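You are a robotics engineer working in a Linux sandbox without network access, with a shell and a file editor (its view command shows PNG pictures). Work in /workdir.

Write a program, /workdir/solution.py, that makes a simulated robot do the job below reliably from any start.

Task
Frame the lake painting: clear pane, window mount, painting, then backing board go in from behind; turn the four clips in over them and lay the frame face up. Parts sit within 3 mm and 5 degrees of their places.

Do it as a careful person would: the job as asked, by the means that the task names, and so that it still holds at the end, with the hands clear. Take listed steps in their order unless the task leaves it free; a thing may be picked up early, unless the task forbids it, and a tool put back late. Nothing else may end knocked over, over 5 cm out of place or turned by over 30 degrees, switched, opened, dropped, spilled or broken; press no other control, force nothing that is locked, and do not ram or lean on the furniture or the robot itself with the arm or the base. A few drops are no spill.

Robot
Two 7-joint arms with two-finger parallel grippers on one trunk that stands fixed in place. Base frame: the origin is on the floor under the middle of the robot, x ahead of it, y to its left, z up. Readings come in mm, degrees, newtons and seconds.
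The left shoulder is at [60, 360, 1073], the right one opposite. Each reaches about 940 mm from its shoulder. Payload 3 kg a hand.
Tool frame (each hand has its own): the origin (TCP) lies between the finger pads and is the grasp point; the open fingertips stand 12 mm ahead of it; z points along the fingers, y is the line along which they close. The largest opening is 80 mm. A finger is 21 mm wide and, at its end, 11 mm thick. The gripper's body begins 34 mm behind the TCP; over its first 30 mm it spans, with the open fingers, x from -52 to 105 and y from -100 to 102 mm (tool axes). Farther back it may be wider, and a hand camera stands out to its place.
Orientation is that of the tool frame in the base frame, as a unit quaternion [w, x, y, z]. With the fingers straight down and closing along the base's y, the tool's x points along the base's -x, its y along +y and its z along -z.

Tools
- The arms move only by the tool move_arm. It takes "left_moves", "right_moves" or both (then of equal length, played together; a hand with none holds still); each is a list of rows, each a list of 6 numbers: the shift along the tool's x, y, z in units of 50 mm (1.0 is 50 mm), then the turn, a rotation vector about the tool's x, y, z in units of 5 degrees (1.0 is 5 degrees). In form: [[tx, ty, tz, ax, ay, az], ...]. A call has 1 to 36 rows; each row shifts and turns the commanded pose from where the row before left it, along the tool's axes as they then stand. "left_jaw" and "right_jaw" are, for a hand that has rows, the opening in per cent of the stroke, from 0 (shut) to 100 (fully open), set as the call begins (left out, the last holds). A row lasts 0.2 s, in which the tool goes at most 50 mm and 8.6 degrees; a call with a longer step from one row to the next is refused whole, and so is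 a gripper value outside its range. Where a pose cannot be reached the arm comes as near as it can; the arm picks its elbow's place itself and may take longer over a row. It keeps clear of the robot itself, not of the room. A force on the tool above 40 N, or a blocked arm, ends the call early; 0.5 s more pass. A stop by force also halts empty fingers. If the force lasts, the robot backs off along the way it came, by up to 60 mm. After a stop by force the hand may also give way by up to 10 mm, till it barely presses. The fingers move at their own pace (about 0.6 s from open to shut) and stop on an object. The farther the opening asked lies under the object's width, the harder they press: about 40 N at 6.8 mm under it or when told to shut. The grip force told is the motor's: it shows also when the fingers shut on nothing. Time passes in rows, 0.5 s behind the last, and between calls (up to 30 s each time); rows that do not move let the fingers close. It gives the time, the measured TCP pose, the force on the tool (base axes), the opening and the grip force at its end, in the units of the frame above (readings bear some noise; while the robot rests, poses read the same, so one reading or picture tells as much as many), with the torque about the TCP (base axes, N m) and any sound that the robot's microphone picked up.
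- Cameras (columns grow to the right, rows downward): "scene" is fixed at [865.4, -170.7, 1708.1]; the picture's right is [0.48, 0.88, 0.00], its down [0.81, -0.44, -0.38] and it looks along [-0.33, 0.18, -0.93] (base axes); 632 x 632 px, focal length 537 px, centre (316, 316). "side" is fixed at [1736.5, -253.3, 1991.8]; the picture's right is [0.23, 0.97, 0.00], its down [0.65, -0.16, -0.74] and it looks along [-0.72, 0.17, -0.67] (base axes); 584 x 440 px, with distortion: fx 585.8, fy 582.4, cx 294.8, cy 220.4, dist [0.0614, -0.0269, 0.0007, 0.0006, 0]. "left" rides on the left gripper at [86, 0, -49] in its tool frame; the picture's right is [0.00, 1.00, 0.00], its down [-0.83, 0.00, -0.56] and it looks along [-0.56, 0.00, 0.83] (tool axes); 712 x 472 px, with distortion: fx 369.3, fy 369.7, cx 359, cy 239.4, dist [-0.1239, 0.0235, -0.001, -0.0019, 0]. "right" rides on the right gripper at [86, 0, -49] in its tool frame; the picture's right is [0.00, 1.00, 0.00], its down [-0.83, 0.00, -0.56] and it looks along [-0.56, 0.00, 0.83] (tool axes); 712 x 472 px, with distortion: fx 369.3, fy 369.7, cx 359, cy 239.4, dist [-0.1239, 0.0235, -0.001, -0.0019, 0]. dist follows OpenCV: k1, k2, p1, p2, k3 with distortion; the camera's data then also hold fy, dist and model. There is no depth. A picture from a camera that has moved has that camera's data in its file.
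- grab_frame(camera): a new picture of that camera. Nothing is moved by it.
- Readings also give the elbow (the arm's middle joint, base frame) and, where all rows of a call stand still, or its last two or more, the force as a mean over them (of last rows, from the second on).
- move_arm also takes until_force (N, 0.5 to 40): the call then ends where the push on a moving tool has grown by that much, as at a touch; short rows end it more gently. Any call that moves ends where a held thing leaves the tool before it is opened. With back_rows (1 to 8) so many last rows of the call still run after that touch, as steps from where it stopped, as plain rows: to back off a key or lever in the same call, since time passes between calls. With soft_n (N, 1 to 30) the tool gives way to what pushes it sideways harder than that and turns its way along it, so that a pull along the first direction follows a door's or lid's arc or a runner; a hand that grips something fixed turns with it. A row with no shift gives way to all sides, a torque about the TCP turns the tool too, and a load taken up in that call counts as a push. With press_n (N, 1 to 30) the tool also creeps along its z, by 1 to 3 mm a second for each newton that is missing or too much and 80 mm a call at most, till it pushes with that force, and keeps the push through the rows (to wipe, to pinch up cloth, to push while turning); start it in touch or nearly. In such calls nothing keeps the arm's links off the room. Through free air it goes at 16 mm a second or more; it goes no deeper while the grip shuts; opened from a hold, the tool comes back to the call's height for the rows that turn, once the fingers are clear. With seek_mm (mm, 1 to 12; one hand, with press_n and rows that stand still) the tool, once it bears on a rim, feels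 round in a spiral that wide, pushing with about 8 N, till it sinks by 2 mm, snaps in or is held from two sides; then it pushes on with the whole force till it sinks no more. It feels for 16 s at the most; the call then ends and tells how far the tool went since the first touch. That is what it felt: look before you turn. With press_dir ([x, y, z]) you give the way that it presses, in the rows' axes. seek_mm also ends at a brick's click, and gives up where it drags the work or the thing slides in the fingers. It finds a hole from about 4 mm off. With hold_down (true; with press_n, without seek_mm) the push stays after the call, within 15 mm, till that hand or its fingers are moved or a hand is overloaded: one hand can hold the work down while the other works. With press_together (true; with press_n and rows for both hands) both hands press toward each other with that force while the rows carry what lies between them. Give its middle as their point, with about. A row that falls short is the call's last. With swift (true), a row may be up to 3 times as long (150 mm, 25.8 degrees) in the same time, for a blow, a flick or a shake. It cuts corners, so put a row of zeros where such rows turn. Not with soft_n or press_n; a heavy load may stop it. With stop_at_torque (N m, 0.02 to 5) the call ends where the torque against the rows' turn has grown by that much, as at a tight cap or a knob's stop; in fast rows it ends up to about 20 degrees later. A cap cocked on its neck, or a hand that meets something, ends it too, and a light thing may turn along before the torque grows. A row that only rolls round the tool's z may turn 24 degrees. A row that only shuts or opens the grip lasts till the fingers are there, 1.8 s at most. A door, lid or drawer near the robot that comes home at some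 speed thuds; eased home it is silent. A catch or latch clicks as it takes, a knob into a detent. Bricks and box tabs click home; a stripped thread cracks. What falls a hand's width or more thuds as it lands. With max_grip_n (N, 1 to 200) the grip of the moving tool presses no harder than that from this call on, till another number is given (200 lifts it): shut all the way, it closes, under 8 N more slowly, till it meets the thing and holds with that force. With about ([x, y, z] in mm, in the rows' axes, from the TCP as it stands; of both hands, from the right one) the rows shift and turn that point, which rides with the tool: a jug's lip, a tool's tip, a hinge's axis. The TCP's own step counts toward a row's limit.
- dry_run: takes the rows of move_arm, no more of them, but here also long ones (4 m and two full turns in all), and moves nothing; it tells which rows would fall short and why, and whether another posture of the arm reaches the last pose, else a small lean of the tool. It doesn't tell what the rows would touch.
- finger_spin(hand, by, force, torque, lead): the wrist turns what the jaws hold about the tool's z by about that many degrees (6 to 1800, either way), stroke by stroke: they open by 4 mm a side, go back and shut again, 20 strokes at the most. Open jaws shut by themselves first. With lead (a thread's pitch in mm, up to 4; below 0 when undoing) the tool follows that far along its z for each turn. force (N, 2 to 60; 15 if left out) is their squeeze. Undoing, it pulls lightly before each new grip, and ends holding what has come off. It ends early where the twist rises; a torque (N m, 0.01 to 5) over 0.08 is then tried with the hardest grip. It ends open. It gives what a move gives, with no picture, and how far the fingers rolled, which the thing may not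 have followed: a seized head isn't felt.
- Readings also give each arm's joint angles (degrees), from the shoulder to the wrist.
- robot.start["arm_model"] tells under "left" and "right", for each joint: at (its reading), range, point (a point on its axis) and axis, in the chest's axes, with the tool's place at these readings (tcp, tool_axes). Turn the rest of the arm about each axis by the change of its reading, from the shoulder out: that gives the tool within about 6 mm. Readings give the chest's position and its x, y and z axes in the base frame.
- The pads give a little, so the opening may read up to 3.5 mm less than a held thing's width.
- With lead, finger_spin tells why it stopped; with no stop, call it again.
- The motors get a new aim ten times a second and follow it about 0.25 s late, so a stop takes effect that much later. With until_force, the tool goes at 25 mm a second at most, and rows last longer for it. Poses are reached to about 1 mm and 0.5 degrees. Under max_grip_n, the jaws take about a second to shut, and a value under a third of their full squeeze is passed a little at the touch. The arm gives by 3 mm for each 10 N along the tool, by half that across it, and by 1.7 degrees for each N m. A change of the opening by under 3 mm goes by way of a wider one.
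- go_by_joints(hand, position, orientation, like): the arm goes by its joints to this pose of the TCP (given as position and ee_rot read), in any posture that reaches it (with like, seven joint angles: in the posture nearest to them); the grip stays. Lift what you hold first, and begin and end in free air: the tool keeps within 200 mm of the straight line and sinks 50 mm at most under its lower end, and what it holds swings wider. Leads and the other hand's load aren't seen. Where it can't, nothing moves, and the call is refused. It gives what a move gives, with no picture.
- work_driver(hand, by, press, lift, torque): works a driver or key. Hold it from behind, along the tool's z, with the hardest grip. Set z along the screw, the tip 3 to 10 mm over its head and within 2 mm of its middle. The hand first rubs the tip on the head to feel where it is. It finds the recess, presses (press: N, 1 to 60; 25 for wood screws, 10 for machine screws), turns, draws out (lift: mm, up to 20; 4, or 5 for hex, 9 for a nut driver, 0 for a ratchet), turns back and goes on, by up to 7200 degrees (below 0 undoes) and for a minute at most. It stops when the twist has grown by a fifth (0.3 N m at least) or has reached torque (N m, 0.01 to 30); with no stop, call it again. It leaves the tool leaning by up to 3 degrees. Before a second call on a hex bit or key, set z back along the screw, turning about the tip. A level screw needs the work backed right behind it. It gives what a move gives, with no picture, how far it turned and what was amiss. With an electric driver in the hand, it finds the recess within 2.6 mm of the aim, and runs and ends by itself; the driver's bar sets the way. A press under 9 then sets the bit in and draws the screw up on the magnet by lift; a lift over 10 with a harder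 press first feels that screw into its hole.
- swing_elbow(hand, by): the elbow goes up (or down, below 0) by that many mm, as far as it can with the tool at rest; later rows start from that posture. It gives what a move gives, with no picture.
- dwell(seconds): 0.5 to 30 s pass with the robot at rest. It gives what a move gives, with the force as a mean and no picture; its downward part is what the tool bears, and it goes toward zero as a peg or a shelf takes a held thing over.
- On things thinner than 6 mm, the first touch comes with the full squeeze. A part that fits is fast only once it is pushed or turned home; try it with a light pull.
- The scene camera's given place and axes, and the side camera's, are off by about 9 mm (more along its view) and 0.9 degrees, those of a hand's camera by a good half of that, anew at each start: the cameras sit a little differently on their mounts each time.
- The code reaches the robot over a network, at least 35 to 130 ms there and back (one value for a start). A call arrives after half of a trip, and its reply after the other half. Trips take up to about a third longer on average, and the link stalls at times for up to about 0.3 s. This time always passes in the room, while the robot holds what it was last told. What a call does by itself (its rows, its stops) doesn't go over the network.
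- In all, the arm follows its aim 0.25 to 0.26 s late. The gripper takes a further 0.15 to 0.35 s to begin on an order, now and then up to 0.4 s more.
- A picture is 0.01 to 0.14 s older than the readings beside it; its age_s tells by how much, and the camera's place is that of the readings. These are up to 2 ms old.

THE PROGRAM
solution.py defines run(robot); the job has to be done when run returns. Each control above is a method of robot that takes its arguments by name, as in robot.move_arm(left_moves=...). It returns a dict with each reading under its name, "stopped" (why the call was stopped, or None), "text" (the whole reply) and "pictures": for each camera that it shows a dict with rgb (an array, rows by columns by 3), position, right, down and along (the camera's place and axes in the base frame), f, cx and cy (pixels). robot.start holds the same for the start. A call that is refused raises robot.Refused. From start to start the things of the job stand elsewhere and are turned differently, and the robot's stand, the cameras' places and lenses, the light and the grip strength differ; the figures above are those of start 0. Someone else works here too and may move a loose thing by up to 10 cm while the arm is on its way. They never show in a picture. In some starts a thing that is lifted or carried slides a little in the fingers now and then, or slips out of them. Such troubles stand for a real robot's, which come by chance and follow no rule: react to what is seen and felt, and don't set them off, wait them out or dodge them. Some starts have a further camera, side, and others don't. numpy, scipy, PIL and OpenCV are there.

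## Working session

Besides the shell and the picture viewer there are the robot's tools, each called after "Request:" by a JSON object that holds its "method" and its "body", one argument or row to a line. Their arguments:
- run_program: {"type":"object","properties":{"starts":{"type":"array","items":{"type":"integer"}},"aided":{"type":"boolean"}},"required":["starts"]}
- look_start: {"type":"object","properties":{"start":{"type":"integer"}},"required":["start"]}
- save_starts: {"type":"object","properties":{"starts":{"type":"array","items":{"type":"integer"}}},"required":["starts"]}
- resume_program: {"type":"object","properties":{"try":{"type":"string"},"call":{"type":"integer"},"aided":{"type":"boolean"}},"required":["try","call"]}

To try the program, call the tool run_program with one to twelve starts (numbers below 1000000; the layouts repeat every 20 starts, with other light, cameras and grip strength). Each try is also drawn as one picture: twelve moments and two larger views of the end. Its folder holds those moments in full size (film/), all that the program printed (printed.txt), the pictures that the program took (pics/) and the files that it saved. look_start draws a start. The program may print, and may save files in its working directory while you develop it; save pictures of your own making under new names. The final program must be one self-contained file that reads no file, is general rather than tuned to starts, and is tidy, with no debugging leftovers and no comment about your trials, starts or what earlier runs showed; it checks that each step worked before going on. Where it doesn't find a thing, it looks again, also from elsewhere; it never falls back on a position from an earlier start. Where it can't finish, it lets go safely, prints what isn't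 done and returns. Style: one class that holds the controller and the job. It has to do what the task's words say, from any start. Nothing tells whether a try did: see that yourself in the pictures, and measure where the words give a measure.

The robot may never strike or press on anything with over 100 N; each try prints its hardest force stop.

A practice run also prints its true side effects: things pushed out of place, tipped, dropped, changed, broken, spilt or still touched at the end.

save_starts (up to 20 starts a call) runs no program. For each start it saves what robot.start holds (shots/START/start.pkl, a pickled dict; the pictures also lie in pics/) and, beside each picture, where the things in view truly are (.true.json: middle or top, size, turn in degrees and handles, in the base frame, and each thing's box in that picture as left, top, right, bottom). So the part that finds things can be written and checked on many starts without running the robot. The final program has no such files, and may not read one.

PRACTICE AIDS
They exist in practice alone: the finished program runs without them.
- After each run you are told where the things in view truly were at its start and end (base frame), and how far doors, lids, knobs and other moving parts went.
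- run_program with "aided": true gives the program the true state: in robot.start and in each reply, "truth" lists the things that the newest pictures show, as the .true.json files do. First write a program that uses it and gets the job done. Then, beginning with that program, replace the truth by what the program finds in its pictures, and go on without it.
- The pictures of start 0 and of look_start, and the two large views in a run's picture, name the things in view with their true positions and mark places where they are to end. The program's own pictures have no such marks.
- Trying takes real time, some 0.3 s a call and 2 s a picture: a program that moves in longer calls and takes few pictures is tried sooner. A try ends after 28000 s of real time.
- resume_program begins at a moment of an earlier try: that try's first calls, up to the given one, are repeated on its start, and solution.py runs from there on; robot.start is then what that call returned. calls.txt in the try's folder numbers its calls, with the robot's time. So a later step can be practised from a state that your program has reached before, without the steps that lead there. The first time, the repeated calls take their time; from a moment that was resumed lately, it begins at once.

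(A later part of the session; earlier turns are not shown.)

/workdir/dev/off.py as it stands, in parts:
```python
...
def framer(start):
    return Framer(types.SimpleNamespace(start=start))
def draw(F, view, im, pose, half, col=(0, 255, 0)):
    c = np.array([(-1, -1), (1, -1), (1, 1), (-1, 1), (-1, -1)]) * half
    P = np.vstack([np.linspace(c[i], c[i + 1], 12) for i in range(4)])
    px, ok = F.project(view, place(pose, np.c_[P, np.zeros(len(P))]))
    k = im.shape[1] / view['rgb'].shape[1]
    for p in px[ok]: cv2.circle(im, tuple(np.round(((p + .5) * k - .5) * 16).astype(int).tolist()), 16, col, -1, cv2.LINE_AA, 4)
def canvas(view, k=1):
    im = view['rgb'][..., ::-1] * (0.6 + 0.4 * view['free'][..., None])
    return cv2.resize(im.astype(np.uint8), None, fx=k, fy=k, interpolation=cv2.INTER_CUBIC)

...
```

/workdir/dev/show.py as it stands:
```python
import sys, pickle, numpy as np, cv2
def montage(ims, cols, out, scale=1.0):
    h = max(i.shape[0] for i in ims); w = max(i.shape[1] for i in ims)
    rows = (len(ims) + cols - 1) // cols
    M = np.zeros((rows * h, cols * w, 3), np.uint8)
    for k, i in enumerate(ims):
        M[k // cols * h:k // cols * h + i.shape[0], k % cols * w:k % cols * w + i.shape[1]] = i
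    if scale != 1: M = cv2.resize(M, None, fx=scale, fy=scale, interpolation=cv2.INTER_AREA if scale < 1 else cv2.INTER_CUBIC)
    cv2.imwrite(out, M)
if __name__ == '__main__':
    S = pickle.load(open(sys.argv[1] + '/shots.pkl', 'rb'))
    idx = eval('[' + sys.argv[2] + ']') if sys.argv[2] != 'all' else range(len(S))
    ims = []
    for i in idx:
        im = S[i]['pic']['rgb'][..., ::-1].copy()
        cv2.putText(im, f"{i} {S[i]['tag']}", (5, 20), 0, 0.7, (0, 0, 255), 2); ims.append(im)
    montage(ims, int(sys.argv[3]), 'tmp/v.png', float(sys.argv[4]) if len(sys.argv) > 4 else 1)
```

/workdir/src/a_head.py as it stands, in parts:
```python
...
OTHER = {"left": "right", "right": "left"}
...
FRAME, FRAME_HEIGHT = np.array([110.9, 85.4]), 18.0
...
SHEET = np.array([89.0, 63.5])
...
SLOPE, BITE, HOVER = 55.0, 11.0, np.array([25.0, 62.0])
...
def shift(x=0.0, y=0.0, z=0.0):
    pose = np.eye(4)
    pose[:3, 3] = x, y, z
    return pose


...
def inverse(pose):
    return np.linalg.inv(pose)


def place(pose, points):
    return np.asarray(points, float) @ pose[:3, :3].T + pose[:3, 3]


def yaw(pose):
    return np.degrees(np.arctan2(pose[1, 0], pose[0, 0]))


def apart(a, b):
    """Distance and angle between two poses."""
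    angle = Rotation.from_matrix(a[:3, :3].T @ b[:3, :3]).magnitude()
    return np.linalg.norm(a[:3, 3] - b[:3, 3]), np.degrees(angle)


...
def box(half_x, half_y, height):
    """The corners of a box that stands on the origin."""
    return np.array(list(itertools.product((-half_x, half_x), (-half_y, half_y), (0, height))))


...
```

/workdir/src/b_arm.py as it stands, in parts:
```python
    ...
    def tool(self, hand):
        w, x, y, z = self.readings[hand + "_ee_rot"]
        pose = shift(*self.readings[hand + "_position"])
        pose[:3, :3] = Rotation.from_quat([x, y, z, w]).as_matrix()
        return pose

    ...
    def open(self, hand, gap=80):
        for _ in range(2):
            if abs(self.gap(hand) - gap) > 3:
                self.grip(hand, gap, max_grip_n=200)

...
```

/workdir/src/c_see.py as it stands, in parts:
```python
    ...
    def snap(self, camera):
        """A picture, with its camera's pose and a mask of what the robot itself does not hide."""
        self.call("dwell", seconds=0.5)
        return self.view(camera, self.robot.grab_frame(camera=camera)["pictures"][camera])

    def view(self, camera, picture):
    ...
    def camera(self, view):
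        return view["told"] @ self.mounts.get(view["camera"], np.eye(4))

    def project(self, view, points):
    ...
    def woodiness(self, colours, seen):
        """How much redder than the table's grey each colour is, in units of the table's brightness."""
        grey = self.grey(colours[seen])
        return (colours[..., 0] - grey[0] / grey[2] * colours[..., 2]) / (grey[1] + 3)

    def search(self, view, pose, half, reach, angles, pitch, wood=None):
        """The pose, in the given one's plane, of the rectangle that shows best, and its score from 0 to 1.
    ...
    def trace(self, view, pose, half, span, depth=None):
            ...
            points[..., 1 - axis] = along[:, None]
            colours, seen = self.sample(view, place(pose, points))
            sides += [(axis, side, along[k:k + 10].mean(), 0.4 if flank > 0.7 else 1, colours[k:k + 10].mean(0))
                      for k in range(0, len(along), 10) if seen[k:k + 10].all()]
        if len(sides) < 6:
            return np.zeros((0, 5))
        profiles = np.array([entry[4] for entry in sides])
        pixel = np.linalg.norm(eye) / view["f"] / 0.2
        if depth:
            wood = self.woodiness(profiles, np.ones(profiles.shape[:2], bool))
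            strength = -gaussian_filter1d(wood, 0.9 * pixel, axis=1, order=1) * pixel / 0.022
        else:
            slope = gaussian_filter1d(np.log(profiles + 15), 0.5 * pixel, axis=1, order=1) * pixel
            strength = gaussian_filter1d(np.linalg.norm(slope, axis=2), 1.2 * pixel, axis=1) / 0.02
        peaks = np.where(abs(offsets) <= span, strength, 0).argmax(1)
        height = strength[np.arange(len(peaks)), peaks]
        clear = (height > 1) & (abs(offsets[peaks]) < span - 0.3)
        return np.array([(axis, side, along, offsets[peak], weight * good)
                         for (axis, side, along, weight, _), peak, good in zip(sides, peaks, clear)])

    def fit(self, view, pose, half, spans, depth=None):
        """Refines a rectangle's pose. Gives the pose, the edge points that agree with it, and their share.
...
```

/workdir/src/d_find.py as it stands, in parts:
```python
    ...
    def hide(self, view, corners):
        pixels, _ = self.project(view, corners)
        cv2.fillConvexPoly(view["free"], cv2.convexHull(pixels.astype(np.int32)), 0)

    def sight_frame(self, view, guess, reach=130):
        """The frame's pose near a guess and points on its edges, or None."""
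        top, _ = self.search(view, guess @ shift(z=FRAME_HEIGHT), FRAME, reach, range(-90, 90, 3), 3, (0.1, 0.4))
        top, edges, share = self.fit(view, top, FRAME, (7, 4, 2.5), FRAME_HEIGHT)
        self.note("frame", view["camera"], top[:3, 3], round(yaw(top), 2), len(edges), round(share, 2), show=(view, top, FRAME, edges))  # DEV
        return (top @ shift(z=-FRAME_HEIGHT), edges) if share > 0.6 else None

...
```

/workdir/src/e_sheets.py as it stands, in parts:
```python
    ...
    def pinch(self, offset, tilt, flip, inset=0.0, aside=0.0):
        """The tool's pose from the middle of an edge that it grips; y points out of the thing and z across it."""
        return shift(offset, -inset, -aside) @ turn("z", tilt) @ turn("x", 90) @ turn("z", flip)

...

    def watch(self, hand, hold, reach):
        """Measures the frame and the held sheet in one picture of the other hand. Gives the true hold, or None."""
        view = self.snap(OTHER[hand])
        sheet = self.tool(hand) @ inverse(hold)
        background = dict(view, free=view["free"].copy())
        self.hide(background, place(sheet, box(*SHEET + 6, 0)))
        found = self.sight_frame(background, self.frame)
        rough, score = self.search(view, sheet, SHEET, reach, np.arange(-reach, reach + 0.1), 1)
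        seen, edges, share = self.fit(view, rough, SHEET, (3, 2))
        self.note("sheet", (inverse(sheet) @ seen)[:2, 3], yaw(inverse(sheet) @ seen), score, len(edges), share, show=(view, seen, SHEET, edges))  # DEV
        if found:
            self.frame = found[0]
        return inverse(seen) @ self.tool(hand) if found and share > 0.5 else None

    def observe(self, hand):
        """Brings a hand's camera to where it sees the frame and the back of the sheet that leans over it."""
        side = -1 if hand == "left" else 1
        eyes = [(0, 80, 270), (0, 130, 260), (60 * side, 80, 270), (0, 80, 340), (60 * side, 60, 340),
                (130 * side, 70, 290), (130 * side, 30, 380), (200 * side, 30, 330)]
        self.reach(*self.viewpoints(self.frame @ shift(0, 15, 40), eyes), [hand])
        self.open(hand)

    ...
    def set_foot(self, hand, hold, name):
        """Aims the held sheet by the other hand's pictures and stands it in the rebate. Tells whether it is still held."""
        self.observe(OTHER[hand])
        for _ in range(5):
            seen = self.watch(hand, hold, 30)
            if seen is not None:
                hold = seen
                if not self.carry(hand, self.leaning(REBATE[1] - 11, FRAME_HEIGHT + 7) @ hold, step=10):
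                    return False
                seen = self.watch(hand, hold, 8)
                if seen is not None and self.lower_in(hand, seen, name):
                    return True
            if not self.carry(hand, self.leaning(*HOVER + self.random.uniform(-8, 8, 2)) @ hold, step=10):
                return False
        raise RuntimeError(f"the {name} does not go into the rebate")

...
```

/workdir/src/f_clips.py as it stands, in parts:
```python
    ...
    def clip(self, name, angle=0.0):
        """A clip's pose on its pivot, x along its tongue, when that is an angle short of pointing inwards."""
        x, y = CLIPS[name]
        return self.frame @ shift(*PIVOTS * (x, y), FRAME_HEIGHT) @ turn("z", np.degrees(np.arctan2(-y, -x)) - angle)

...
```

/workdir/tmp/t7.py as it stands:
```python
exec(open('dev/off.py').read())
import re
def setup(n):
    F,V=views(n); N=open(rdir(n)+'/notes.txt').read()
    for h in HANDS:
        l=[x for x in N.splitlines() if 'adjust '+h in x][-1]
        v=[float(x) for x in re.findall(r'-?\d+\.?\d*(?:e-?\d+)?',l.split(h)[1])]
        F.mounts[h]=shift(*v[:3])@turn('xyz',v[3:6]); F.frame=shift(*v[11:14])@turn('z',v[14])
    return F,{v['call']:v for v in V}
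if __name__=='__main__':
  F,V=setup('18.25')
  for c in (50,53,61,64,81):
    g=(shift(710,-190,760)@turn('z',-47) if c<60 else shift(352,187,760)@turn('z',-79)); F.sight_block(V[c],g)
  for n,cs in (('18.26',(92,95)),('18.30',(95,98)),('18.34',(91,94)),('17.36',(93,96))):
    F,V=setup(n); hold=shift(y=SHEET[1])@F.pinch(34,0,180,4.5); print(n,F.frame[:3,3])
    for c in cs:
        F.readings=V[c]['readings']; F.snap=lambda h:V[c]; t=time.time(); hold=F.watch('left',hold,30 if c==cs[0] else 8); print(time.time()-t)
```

View /workdir/tmp/v.png

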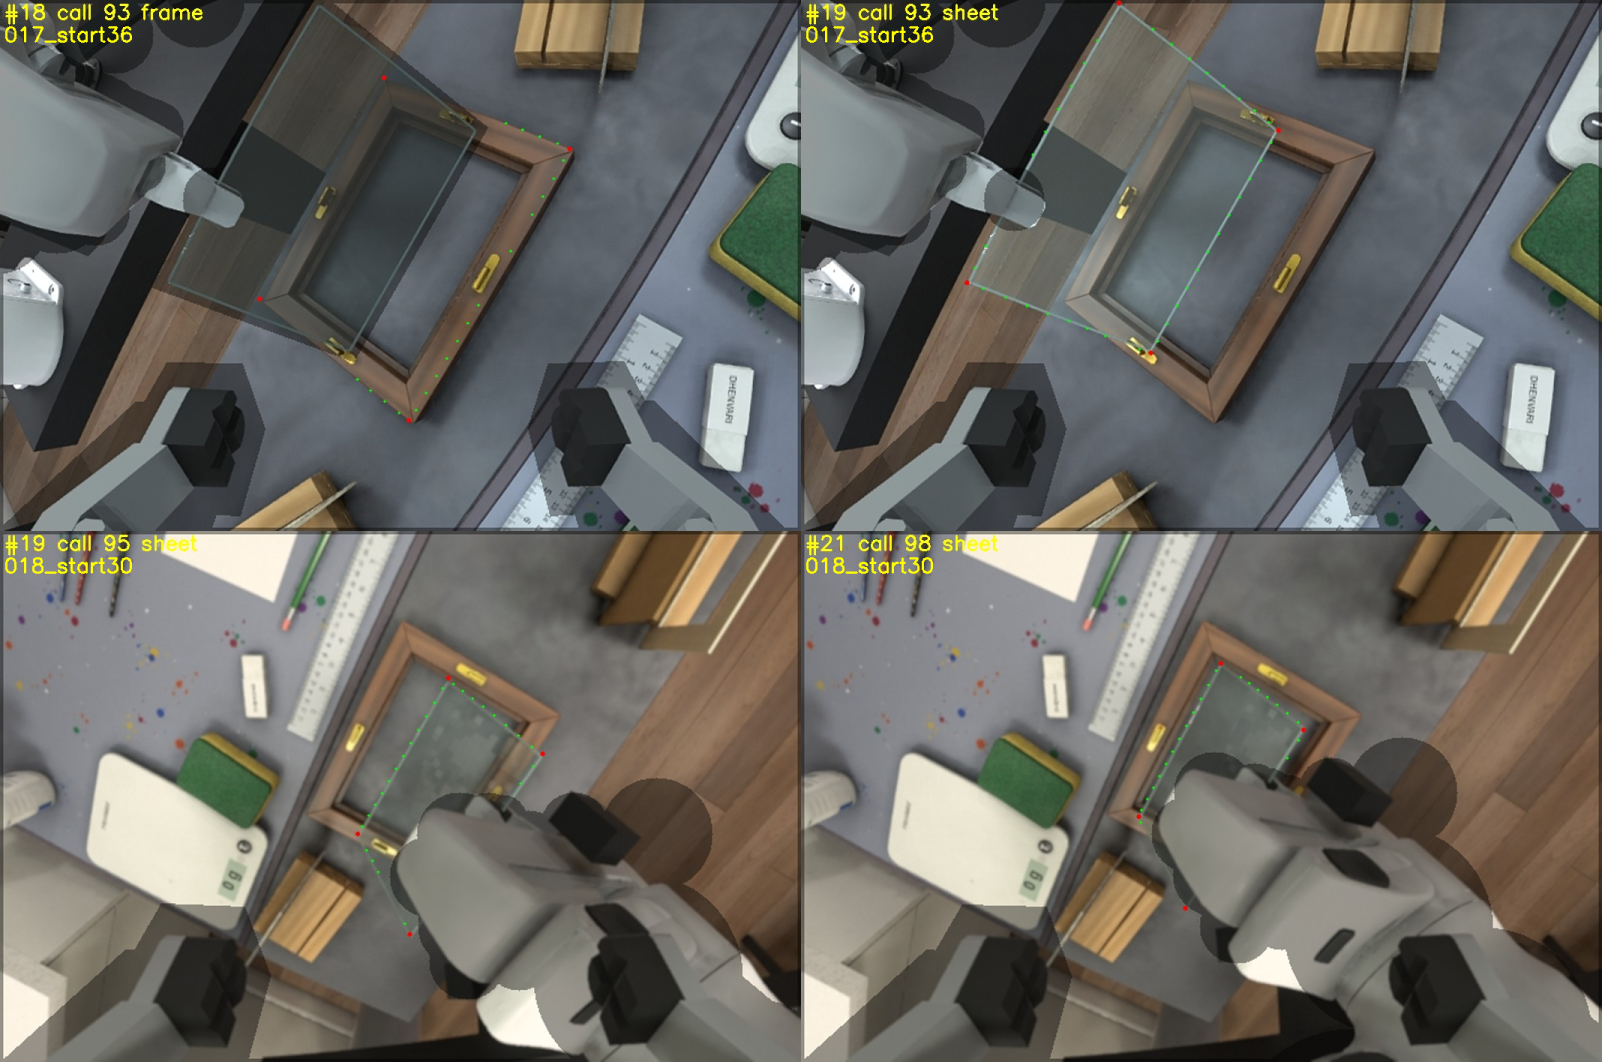

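```bash
cd /workdir && cat > tmp/mkwatch.py <<'EOF'
# collects all watch pictures of runs into one pickle
exec(open('tmp/t7.py').read().split("if __name__")[0])
import sys
VERBOSE=False
out=[]
for d in sorted(sum([glob.glob('runs/%s_*'%r) for r in sys.argv[2:]],[])):
    n=d[5:8].lstrip('0')+'.'+d.split('start')[1]
    try: F,V=setup(n)
    except Exception as e: print(n,e); continue
    bite=4.5 if int(n.split('.')[0])<=18 else BITE
    L=open(d+'/notes.txt').read().splitlines()
    for l in L:
        t=l.split('] ',1)[-1].strip()
        if t.startswith('picked'):
            m=re.match(r'picked (.*) (left|right) \((.*)\)',t); name,hand,grip=m[1],m[2],eval(m[3]); k=0
        if t.startswith('sheet'):
            c=int(l[1:].split()[0]); v=[float(x) for x in re.findall(r'-?\d+\.?\d*',t)[:6]]
            out.append(dict(n=n,call=c,name=name,hand=hand,grip=grip,k=k,view=V[c],mounts=F.mounts,frame=F.frame,start=F.robot.start,old=v,bite=bite)); k+=1
for o in out:
    o['start']={k:v for k,v in o['start'].items() if k not in('pictures','truth')}
    o['view']['rgb']=o['view']['rgb'].astype(np.uint8)
pickle.dump(out,open(sys.argv[1],'wb')); print(len(out))
EOF
python3 tmp/mkwatch.py tmp/watch.pkl 017 018
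cat > tmp/t8.py <<'EOF'
exec(open('dev/off.py').read())
VERBOSE=False
W=pickle.load(open('tmp/watch.pkl','rb'))
for o in W:
    F=framer(o['start']); F.mounts=o['mounts']; F.frame=o['frame']; view=dict(o['view'],rgb=o['view']['rgb'].astype(np.float32)); F.readings=view['readings']
    hold=shift(y=SHEET[1])@F.pinch(*o['grip'],o['bite']); sheet=F.tool(o['hand'])@inverse(hold)
    bg=dict(view,free=view['free'].copy()); F.hide(bg,place(sheet,box(*SHEET+6,0)))
    f=F.sight_frame(bg,F.frame); eye=place(inverse(F.frame),F.camera(view)[:3,3])
    if f is None: print(o['n'],o['call'],'none'); continue
    d=inverse(o['frame'])@f[0]
    fl=18*np.maximum(abs(eye[:2])-FRAME,0)/eye[2]
    if fl.max()>0.7 or abs(d[:2,3]).max()>0.8: print(o['n'],o['call'],o['name'][:5],'flank',fl,'dev',d[:2,3],round(yaw(d),2),len(f[1]))
EOF
python3 tmp/t8.py
```

```text
106
17.20 100 clear flank [0.65 0.  ] dev [-0.93  0.71] -0.11 32
17.20 103 clear flank [0.65 0.  ] dev [-0.85  0.71] -0.12 32
17.21 102 clear flank [0.   0.79] dev [-0.02  0.12] -0.07 24
17.21 105 clear flank [0.   0.81] dev [-0.1  0.3] -0.2 28
17.24 98 clear flank [0.95 0.  ] dev [-0.67  0.14] -0.12 30
17.24 101 clear flank [0.94 0.  ] dev [-0.64  0.18] -0.12 29
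17.24 159 windo flank [0.   0.78] dev [-0.93  0.52] 0.14 24
17.24 162 windo flank [0.   0.78] dev [-1.03  0.6 ] 0.1 21
17.24 202 paint flank [0.91 0.  ] dev [-0.66  2.53] -0.1 32
17.24 205 paint flank [0.91 0.  ] dev [-0.56  2.58] -0.13 31
17.24 248 backi flank [0.   0.98] dev [-0.95  2.18] 0.11 23
17.24 251 backi flank [0.   0.98] dev [-0.96  2.16] 0.11 21
17.27 93 clear flank [0.9 0. ] dev [-0.57  0.25] -0.02 31
17.27 96 clear flank [0.89 0.  ] dev [-0.58  0.26] -0.0 29
17.27 137 windo flank [0.   0.79] dev [0.7  1.06] 0.31 23
17.27 140 windo flank [0.   0.79] dev [0.73 1.05] 0.3 21
17.27 177 paint flank [0.88 0.  ] dev [-0.96  1.39] 0.16 33
17.27 180 paint flank [0.88 0.  ] dev [-0.95  1.43] 0.18 31
17.27 221 backi flank [0.   0.87] dev [1.07 2.34] 0.13 24
17.27 224 backi flank [0.   0.87] dev [1.16 2.31] 0.15 21
17.36 93 clear flank [0.   3.81] dev [-0.13 -3.77] -0.2 20
17.36 96 clear flank [0.  3.8] dev [ 0.   -3.93] -0.11 21
18.21 99 clear flank [0.   0.81] dev [ 0.19 -0.4 ] -0.05 24
18.21 102 clear flank [0.   0.81] dev [ 0.16 -0.39] -0.08 22
18.21 148 windo flank [0.77 0.  ] dev [0.4  1.06] 0.09 31
18.21 151 windo flank [0.77 0.  ] dev [0.52 0.97] 0.08 31
18.21 198 paint flank [0.   0.87] dev [0.8 2.8] -0.04 25
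18.21 201 paint flank [0.   0.87] dev [0.86 2.75] 0.0 24
18.21 248 backi flank [4.36 0.  ] dev [-0.04  3.34] 0.29 29
18.21 251 backi flank [4.36 0.  ] dev [0.04 3.3 ] 0.31 33
18.22 91 clear flank [0.89 0.  ] dev [0.14 0.29] 0.03 32
18.22 94 clear flank [0.89 0.  ] dev [0.14 0.28] 0.05 32
18.22 133 windo flank [0.  0.7] dev [1.16 0.45] 0.16 23
18.22 136 windo flank [0.   0.69] dev [1.12 0.46] 0.16 21
18.22 223 backi flank [0.  0.7] dev [1.1 1. ] 0.08 23
18.22 226 backi flank [0.   0.75] dev [1.12 1.16] 0.07 21
18.23 94 clear flank [4.38 0.  ] dev [-0.59 -0.17] -0.1 30
18.23 97 clear flank [4.38 0.  ] dev [-0.63 -0.21] -0.05 32
18.23 143 windo flank [0.   0.64] dev [-0.6   0.83] -0.16 21
18.23 186 paint flank [4.27 0.  ] dev [-0.37  0.93] -0.12 27
18.23 189 paint flank [4.27 0.  ] dev [-0.44  0.98] -0.11 29
18.23 233 backi flank [0.  0.7] dev [-0.54  1.56] -0.09 24
18.23 236 backi flank [0.  0.7] dev [-0.61  1.58] -0.11 22
18.26 92 clear flank [0.84 0.  ] dev [-0.29 -0.13] 0.03 33
18.26 95 clear flank [0.84 0.  ] dev [-0.28 -0.16] 0.04 31
18.26 137 windo flank [0.   0.85] dev [ 0.38 -0.21] 0.29 23
18.26 140 windo flank [0.   0.79] dev [ 0.27 -0.33] 0.25 21
18.26 182 paint flank [0.84 0.  ] dev [-0.47  0.92] 0.21 32
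18.26 185 paint flank [0.84 0.  ] dev [-0.37  0.84] 0.22 31
18.26 225 backi flank [0.   0.82] dev [0.46 0.14] 0.33 24
18.26 228 backi flank [0.   0.83] dev [0.54 0.19] 0.35 21
18.28 141 windo flank [0.   0.91] dev [ 0.43 -0.09] -0.28 23
18.28 144 windo flank [0.   0.91] dev [ 0.32 -0.08] -0.29 21
18.28 187 paint flank [0.  0.3] dev [1.13 0.63] -0.15 24
18.28 190 paint flank [0.   0.31] dev [1.1  0.63] -0.22 28
18.28 232 backi flank [0.   0.93] dev [0.7  0.21] -0.21 23
18.28 235 backi flank [0.   0.93] dev [0.76 0.24] -0.17 22
18.29 89 clear flank [0.87 0.  ] dev [-0.39  0.18] -0.12 29
18.29 92 clear flank [0.87 0.  ] dev [-0.35  0.1 ] -0.1 30
18.29 134 windo flank [0.   0.67] dev [0.02 1.28] -0.1 23
18.29 137 windo flank [0.   0.66] dev [0.11 1.26] -0.09 21
18.29 176 paint flank [0.  0.4] dev [0.37 1.58] -0.15 24
18.29 179 paint flank [0.  0.4] dev [0.3  1.56] -0.17 22
18.29 220 backi flank [0.   0.72] dev [0.45 1.93] -0.0 23
18.29 223 backi flank [0.   0.72] dev [0.46 2.01] -0.01 21
18.30 140 windo flank [0.   0.47] dev [ 1.17 -0.18] 0.36 24
18.30 143 windo flank [0.   0.47] dev [ 1.22 -0.19] 0.37 22
18.30 184 paint flank [0.62 0.  ] dev [0.57 1.1 ] 0.31 30
18.30 187 paint flank [0.63 0.  ] dev [0.7 1.1] 0.26 31
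18.30 231 backi flank [0.   0.54] dev [1.09 0.58] 0.51 23
18.30 234 backi flank [0.   0.54] dev [1.08 0.56] 0.51 21
18.31 137 windo flank [0.  0.7] dev [1.19 0.48] 0.19 23
18.31 140 windo flank [0.  0.7] dev [1.14 0.44] 0.17 21
18.32 97 clear flank [0.83 0.  ] dev [-0.49  0.09] -0.02 32
18.32 100 clear flank [0.82 0.  ] dev [-0.58  0.04] -0.07 31
18.32 141 windo flank [0.   1.03] dev [1.75 0.25] -0.05 24
18.32 144 windo flank [0.   1.03] dev [1.81 0.22] -0.07 22
18.32 184 paint flank [0.89 0.  ] dev [0.42 1.07] -0.01 31
18.32 187 paint flank [0.88 0.  ] dev [0.35 1.1 ] 0.01 32
18.32 230 backi flank [0.   1.07] dev [2.85 1.3 ] -0.17 24
18.32 233 backi flank [0.   1.07] dev [2.86 1.25] -0.17 22
18.34 91 clear flank [0.78 0.  ] dev [-0.15 -0.35] 0.04 32
18.34 94 clear flank [0.78 0.  ] dev [-0.24 -0.39] 0.05 32
18.34 184 paint flank [0.81 0.  ] dev [1.24 1.94] 0.25 32
18.34 187 paint flank [0.81 0.  ] dev [1.15 1.91] 0.24 32
18.34 237 backi flank [0.   0.65] dev [2.79 3.01] 0.11 23
18.34 240 backi flank [0.   0.65] dev [2.83 2.92] 0.14 21
18.35 92 clear flank [0.86 0.  ] dev [0.01 0.74] -0.05 32
18.35 95 clear flank [0.86 0.  ] dev [0.05 0.69] -0.06 31
18.35 137 windo flank [0.   0.84] dev [1.02 1.32] -0.08 23
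18.35 140 windo flank [0.   0.84] dev [1.02 1.32] -0.09 21
18.35 179 paint flank [0. 0.] dev [0.61 1.23] -0.06 27
18.35 182 paint flank [0. 0.] dev [0.62 1.28] -0.02 26
18.35 224 backi flank [0.   0.82] dev [1.24 1.66] -0.08 23
18.35 227 backi flank [0.   0.82] dev [1.2  1.67] -0.08 22
```

```bash
cd /workdir && python3 - <<'EOF'
import re
p='src/c_see.py'; s=open(p).read()
old=s[s.index("        if depth:\n            wood = self.woodiness(profiles"):s.index("        else:\n            slope = gaussian_filter1d(np.log(profiles")]
new='''        if depth:
            wood = self.woodiness(profiles, np.ones(profiles.shape[:2], bool))
            flanks = np.array([entry[3] < 1 for entry in sides])
            wood[flanks] *= (np.median(profiles[..., 0]) + 10) / (profiles[flanks][..., 0] + 10)
            strength = -gaussian_filter1d(wood, 0.9 * pixel, axis=1, order=1) * pixel / 0.022
'''
s=s.replace(old,new); open(p,'w').write(s)
p='src/e_sheets.py'; s=open(p).read()
old=s[s.index("    def watch(self"):s.index("    def observe(self")]
new='''    def watch(self, hand, hold):
        """Measures the frame and the held sheet in one picture of the other hand. Gives the true hold, or None."""
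        view = self.snap(OTHER[hand])
        sheet = self.tool(hand) @ inverse(hold)
        seen, best = sheet, 0.0
        for reach in (3, 8, 16, 30):
            rough, _ = self.search(view, sheet, SHEET, reach, np.arange(-reach, reach + 0.1), 1)
            fitted, edges, share = self.fit(view, rough, SHEET, (3, 2))
            if share > best + 0.05:
                seen, best = fitted, share
                shown = edges  # DEV
        self.note("sheet", (inverse(sheet) @ seen)[:2, 3], yaw(inverse(sheet) @ seen), 0.0, len(shown), best, show=(view, seen, SHEET, shown)) if best else None  # DEV
        self.hide(view, place(seen, box(*SHEET + 6, 0)))
        found = self.sight_frame(view, self.frame)
        if found:
            self.frame = found[0]
        return inverse(seen) @ self.tool(hand) if found and best > 0.6 else None

'''
s=s.replace(old,new).replace("self.watch(hand, hold, 30)","self.watch(hand, hold)").replace("self.watch(hand, hold, 8)","self.watch(hand, hold)"); open(p,'w').write(s)
EOF
python3 tmp/t8.py | awk '{f=$0; gsub(/[\[\]]/," "); if ($5>1.5||$6>1.5) print f}'
cat > tmp/t9.py <<'EOF'
exec(open('dev/off.py').read())
VERBOSE=False
W=pickle.load(open(sys.argv[1],'rb'))
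for o in W:
    F=framer(o['start']); F.mounts=o['mounts']; F.frame=o['frame']; view=dict(o['view'],rgb=o['view']['rgb'].astype(np.float32)); F.readings=view['readings']
    nominal=shift(y=SHEET[1])@F.pinch(*o['grip'],o['bite'])
    if o['k']==0: hold=nominal; print('\n',o['n'],o['call'],o['name'][:5],end=' ')
    N=[]; F.note=lambda *a,show=None: N.append(a); F.snap=lambda h:view
    h=F.watch(o['hand'],hold)
    if h is None: print('NONE',N,end=' '); continue
    d=hold@inverse(h); foot=place(d,(0,-SHEET[1],0))-(0,-SHEET[1],0); hold=h
    print('| foot',foot[:2],'%.2f'%yaw(d),'n',N[0][4],'%.2f'%N[0][5],end=' ')
EOF
python3 tmp/t9.py tmp/watch.pkl
```

```text
17.36 93 clear flank [0.   3.81] dev [ 0.32 -0.97] 0.29 23
17.36 96 clear flank [0.  3.8] dev [ 0.41 -0.98] 0.32 21
18.21 248 backi flank [4.36 0.  ] dev [-0.08  3.34] 0.29 34
18.21 251 backi flank [4.36 0.  ] dev [-0.06  3.29] 0.29 35
18.23 94 clear flank [4.38 0.  ] dev [-0.68 -0.14] -0.12 34
18.23 97 clear flank [4.38 0.  ] dev [-0.72 -0.21] -0.08 35
18.23 186 paint flank [4.27 0.  ] dev [-0.55  0.99] -0.18 34
18.23 189 paint flank [4.27 0.  ] dev [-0.57  1.01] -0.16 35

 17.20 100 clear | foot [-0.21 -0.68] 0.02 n 25 0.93 | foot [ 0.1  -0.36] 0.00 n 22 0.96 
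 17.21 102 clear | foot [-0.09  0.1 ] 0.21 n 31 0.94 | foot [-0.17 -0.12] -0.18 n 25 0.81 
 17.24 98 clear | foot [ 1.46 -1.24] 0.78 n 23 0.72 | foot [ 0.2  -1.01] -0.27 n 20 0.83 
 17.24 159 windo | foot [-0.65  0.98] 0.35 n 33 1.00 | foot [ 0.19 -0.15] 0.19 n 34 1.00 
 17.24 202 paint | foot [-0.57 -1.96] -0.35 n 25 0.83 | foot [0.94 0.47] 0.21 n 18 0.72 
 17.24 248 backi | foot [-0.54 -1.16] 0.15 n 32 1.00 | foot [0.12 0.03] -0.02 n 35 1.00 
 17.27 93 clear | foot [ 3.69 -2.38] 2.31 n 26 0.93 | foot [ 0.72 -0.82] 0.04 n 21 0.88 
 17.27 137 windo | foot [ 1.43 -0.06] 0.21 n 35 1.00 | foot [0.3 0.4] 0.04 n 34 1.00 
 17.27 177 paint | foot [-1.26  0.03] -0.38 n 25 0.93 | foot [ 0.47 -0.24] 0.06 n 20 0.91 
 17.27 221 backi | foot [0.51 0.13] -0.17 n 34 0.97 | foot [ 0.22 -0.2 ] 0.07 n 34 1.00 
 17.36 93 clear | foot [0.24 0.72] 0.14 n 35 0.95 | foot [-0.23 -0.09] -0.05 n 35 0.90 
 18.21 99 clear | foot [-0.64  0.38] -0.05 n 29 0.88 | foot [ 0.12 -0.17] 0.09 n 25 0.81 
 18.21 148 windo | foot [-0.42  0.78] -0.02 n 27 1.00 | foot [-1.22 -0.6 ] -0.28 n 21 0.88 
 18.21 198 paint | foot [ 17.3  -11.48] 8.52 n 33 0.97 | foot [ 0.1  -1.27] 0.08 n 24 0.73 
 18.21 248 backi | foot [-6.71 -2.85] -3.21 n 25 0.93 | foot [-0.08 -0.06] 0.02 n 23 1.00 
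 18.22 91 clear | foot [-0.37 -0.26] -0.14 n 25 0.93 | foot [0.24 0.16] 0.24 n 23 0.96 
 18.22 133 windo | foot [-0.36 -0.61] -0.15 n 35 1.00 | foot [-0.25 -0.03] -0.01 n 34 1.00 
 18.22 178 paint | foot [-0.15 -0.3 ] 0.08 n 34 0.97 | foot [-0.   -0.77] 0.01 n 30 0.94 
 18.22 223 backi | foot [ 0.67 -1.33] 0.11 n 35 1.00 | foot [ 6.38 -3.95] 3.02 n 32 0.94 
 18.23 94 clear | foot [ 0.75 -0.92] 0.21 n 24 0.89 | foot [-0.42 -0.24] 0.04 n 20 0.87 
 18.23 140 windo | foot [-0.1  -0.56] 0.01 n 36 1.00 | foot [-0.27 -0.35] 0.10 n 35 0.97 
 18.23 186 paint | foot [ 1.77 -1.93] 0.03 n 19 0.70 | foot [-0.9  -0.13] -0.27 n 20 0.83 
 18.23 233 backi | foot [ 0.02 -1.79] 0.25 n 35 0.97 | foot [-0.43 -0.02] -0.12 n 35 0.97 
 18.26 92 clear | foot [-0.27 -0.59] 0.43 n 25 0.89 | foot [ 0.31 -0.75] 0.08 n 22 1.00 
 18.26 137 windo | foot [-1.16 -0.5 ] -0.38 n 35 1.00 | foot [-0.12  0.28] 0.05 n 34 1.00 
 18.26 182 paint | foot [-1.67 -1.95] 0.03 n 26 0.81 | foot [ 1.5  -0.81] 0.09 n 18 0.75 
 18.26 225 backi | foot [ 0.54 -0.46] 0.22 n 34 0.97 | foot [-0.01 -0.18] 0.05 n 33 0.97 
 18.28 92 clear | foot [ 6.1  -4.82] 2.65 n 34 0.97 | foot [ 0.18 -1.19] 0.38 n 26 0.79 
 18.28 141 windo | foot [-1.28  0.46] -0.31 n 34 1.00 | foot [-0.01 -0.21] 0.15 n 34 1.00 
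 18.28 187 paint | foot [-1.01 -0.05] -0.38 n 33 0.94 | foot [-0.14 -0.79] 0.20 n 24 0.75 
 18.28 232 backi | foot [-1.05 -1.13] 0.12 n 35 1.00 | foot [ 0.02 -0.06] -0.06 n 35 1.00 
 18.29 89 clear | foot [ 1.71 -0.91] 0.56 n 24 0.86 | foot [ 0.29 -0.55] -0.12 n 20 0.83 
 18.29 134 windo | foot [ 0.32 -0.58] -0.12 n 34 1.00 | foot [ 0.11 -0.22] 0.08 n 34 1.00 
 18.29 176 paint | foot [ 0.36 -0.1 ] -0.23 n 31 0.91 | foot [ 0.11 -0.6 ] 0.29 n 26 0.81 
 18.29 220 backi | foot [ 6.35 -4.83] 3.09 n 33 0.94 | foot [-0.03 -0.4 ] -0.18 n 35 1.00 
 18.30 95 clear | foot [-0.01 -1.67] 0.24 n 23 0.85 | foot [ 0.55 -0.55] 0.25 n 20 0.83 
 18.30 140 windo | foot [-1.81  0.95] -0.51 n 36 1.00 | foot [-0.1  -0.22] 0.04 n 35 1.00 
 18.30 184 paint | foot [-0.85 -0.94] -0.30 n 18 0.67 | foot [0.38 0.31] 0.32 n 17 0.71 
 18.30 231 backi | foot [ 4.75 -3.89] 2.69 n 34 0.94 | foot [0.02 0.13] -0.05 n 36 1.00 
 18.31 91 clear | foot [-1.09 -0.42] -0.02 n 32 0.94 | foot [0.01 0.04] 0.01 n 29 0.91 
 18.31 137 windo | foot [ 0.79 -0.91] 0.21 n 36 1.00 | foot [0.06 0.12] 0.13 n 35 1.00 
 18.32 97 clear | foot [-0.46 -0.22] -0.08 n 27 0.93 | foot [ 0.54 -0.91] 0.06 n 20 0.80 
 18.32 141 windo | foot [-3.52 -4.83] -2.63 n 36 1.00 NONE [('sheet', array([ -0.28, -19.89]), np.float64(0.364293604198932), 0.0, 35, np.float64(0.8974358974358975)), ('frame', 'left', array([692.7 , -33.12, 777.9 ]), np.float64(-48.15), 13, np.float64(0.42))] 
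 18.32 184 paint | foot [-1.74 -1.48] -0.21 n 26 0.87 | foot [ 0.56 -0.89] 0.14 n 18 0.72 
 18.32 230 backi | foot [ 0.88 -0.92] -0.16 n 34 0.97 | foot [-0.21  0.27] 0.06 n 35 1.00 
 18.34 91 clear | foot [ 1.91 -1.44] 0.53 n 21 0.72 | foot [ 0.12 -1.06] -0.24 n 21 0.84 
 18.34 135 windo | foot [-0.39 -0.87] 0.30 n 36 1.00 | foot [0.17 0.31] -0.03 n 36 1.00 
 18.34 184 paint | foot [ 0.02 -2.27] -0.03 n 24 0.86 | foot [ 0.48 -0.74] 0.15 n 17 0.71 
 18.34 237 backi | foot [ 0.3  -1.92] 0.57 n 36 1.00 | foot [-0.41  0.14] -0.21 n 36 1.00 
 18.35 92 clear | foot [0.53 0.47] 0.23 n 28 0.88 | foot [ 0.06 -0.87] -0.13 n 21 0.88 
 18.35 137 windo | foot [-0.13  0.18] 0.07 n 35 1.00 | foot [ 0.23 -0.28] 0.12 n 35 1.00 
 18.35 179 paint | foot [-0.03  0.48] 0.61 n 33 1.00 | foot [ 0.15 -0.54] 0.19 n 29 0.88 
 18.35 224 backi | foot [-0.43 -0.55] -0.02 n 35 1.00 | foot [0.11 0.25] 0.01 n 34 1.00 
```

```bash
cd /workdir && cat > tmp/t10.py <<'EOF'
exec(open('dev/off.py').read())
VERBOSE=False
W=pickle.load(open(sys.argv[1],'rb')); ims=[]
for o in W:
    F=framer(o['start']); F.mounts=o['mounts']; F.frame=o['frame']; view=dict(o['view'],rgb=o['view']['rgb'].astype(np.float32)); F.readings=view['readings']
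    if o['k']==0: hold=shift(y=SHEET[1])@F.pinch(*o['grip'],o['bite'])
    sheet=F.tool(o['hand'])@inverse(hold); R=[]
    for reach in (3,8,16,30):
        rough,_=F.search(view,sheet,SHEET,reach,np.arange(-reach,reach+0.1),1); f,e,s=F.fit(view,rough,SHEET,(3,2)); R.append((s,apart(f,sheet)[0],f,e))
    b=max(R,key=lambda r:r[0]-0.01*r[1]); hold=inverse(b[2])@F.tool(o['hand'])
    if max(apart(r[2],b[2])[0] for r in R)>1: print(o['n'],o['call'],o['name'][:5],[(round(float(r[0]),2),round(float(r[1]),1)) for r in R])
    if (o['n'],o['call']) in (('18.32',144),('18.26',185),('18.23',186),('18.30',184)):
        im=canvas(view,2); draw(F,view,im,b[2],SHEET,(0,0,255)); px,_=F.project(view,b[3][:,:3])
        for p in px: cv2.circle(im,(int(p[0]*2+1),int(p[1]*2+1)),3,(0,255,0),-1)
        c=F.project(view,b[2][:3,3])[0]*2; x0,y0=int(np.clip(c[0]-400,0,im.shape[1]-800)),int(np.clip(c[1]-300,0,im.shape[0]-600)); ims.append(im[y0:y0+600,x0:x0+800])
montage(ims,2,'tmp/v.png',1)
EOF
python3 tmp/t10.py tmp/watch.pkl
```

```text
17.24 162 windo [(1.0, 0.1), (1.0, 0.1), (1.0, 0.1), (0.8, 17.4)]
17.24 205 paint [(0.72, 0.8), (0.72, 0.8), (0.72, 0.8), (0.69, 19.1)]
18.21 151 windo [(0.88, 1.1), (0.88, 1.1), (0.88, 1.1), (0.73, 22.1)]
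18.21 198 paint [(0.15, 5.2), (0.0, 7.9), (0.97, 14.5), (0.97, 14.5)]
18.22 136 windo [(1.0, 0.2), (1.0, 0.2), (1.0, 0.2), (0.78, 18.9)]
18.23 97 clear [(0.87, 0.5), (0.87, 0.5), (0.87, 0.5), (0.59, 31.6)]
18.23 143 windo [(0.97, 0.5), (0.97, 0.5), (0.97, 0.5), (0.88, 20.7)]
18.23 189 paint [(0.83, 0.6), (0.83, 0.6), (0.83, 0.6), (0.73, 18.7)]
18.26 140 windo [(1.0, 0.3), (1.0, 0.3), (1.0, 0.3), (0.78, 18.5)]
18.28 144 windo [(1.0, 0.3), (1.0, 0.3), (1.0, 0.3), (0.83, 18.0)]
18.29 137 windo [(1.0, 0.2), (1.0, 0.2), (1.0, 0.2), (0.81, 17.2)]
18.30 95 clear [(0.85, 1.7), (0.85, 1.7), (0.85, 1.7), (0.57, 24.7)]
18.30 98 clear [(0.83, 0.6), (0.64, 6.9), (0.64, 6.9), (0.64, 6.9)]
18.30 143 windo [(1.0, 0.3), (1.0, 0.3), (1.0, 0.3), (0.92, 19.7)]
18.30 187 paint [(0.71, 0.3), (0.71, 0.3), (0.71, 0.3), (0.42, 20.2)]
18.31 140 windo [(1.0, 0.1), (1.0, 0.1), (1.0, 0.1), (0.92, 19.5)]
18.32 144 windo [(0.86, 0.6), (0.86, 0.6), (0.86, 0.6), (0.9, 20.0)]
18.32 187 paint [(0.72, 1.0), (0.72, 1.0), (0.72, 1.0), (0.73, 21.5)]
18.34 187 paint [(0.71, 0.8), (0.71, 0.8), (0.71, 0.8), (0.42, 21.0)]
```

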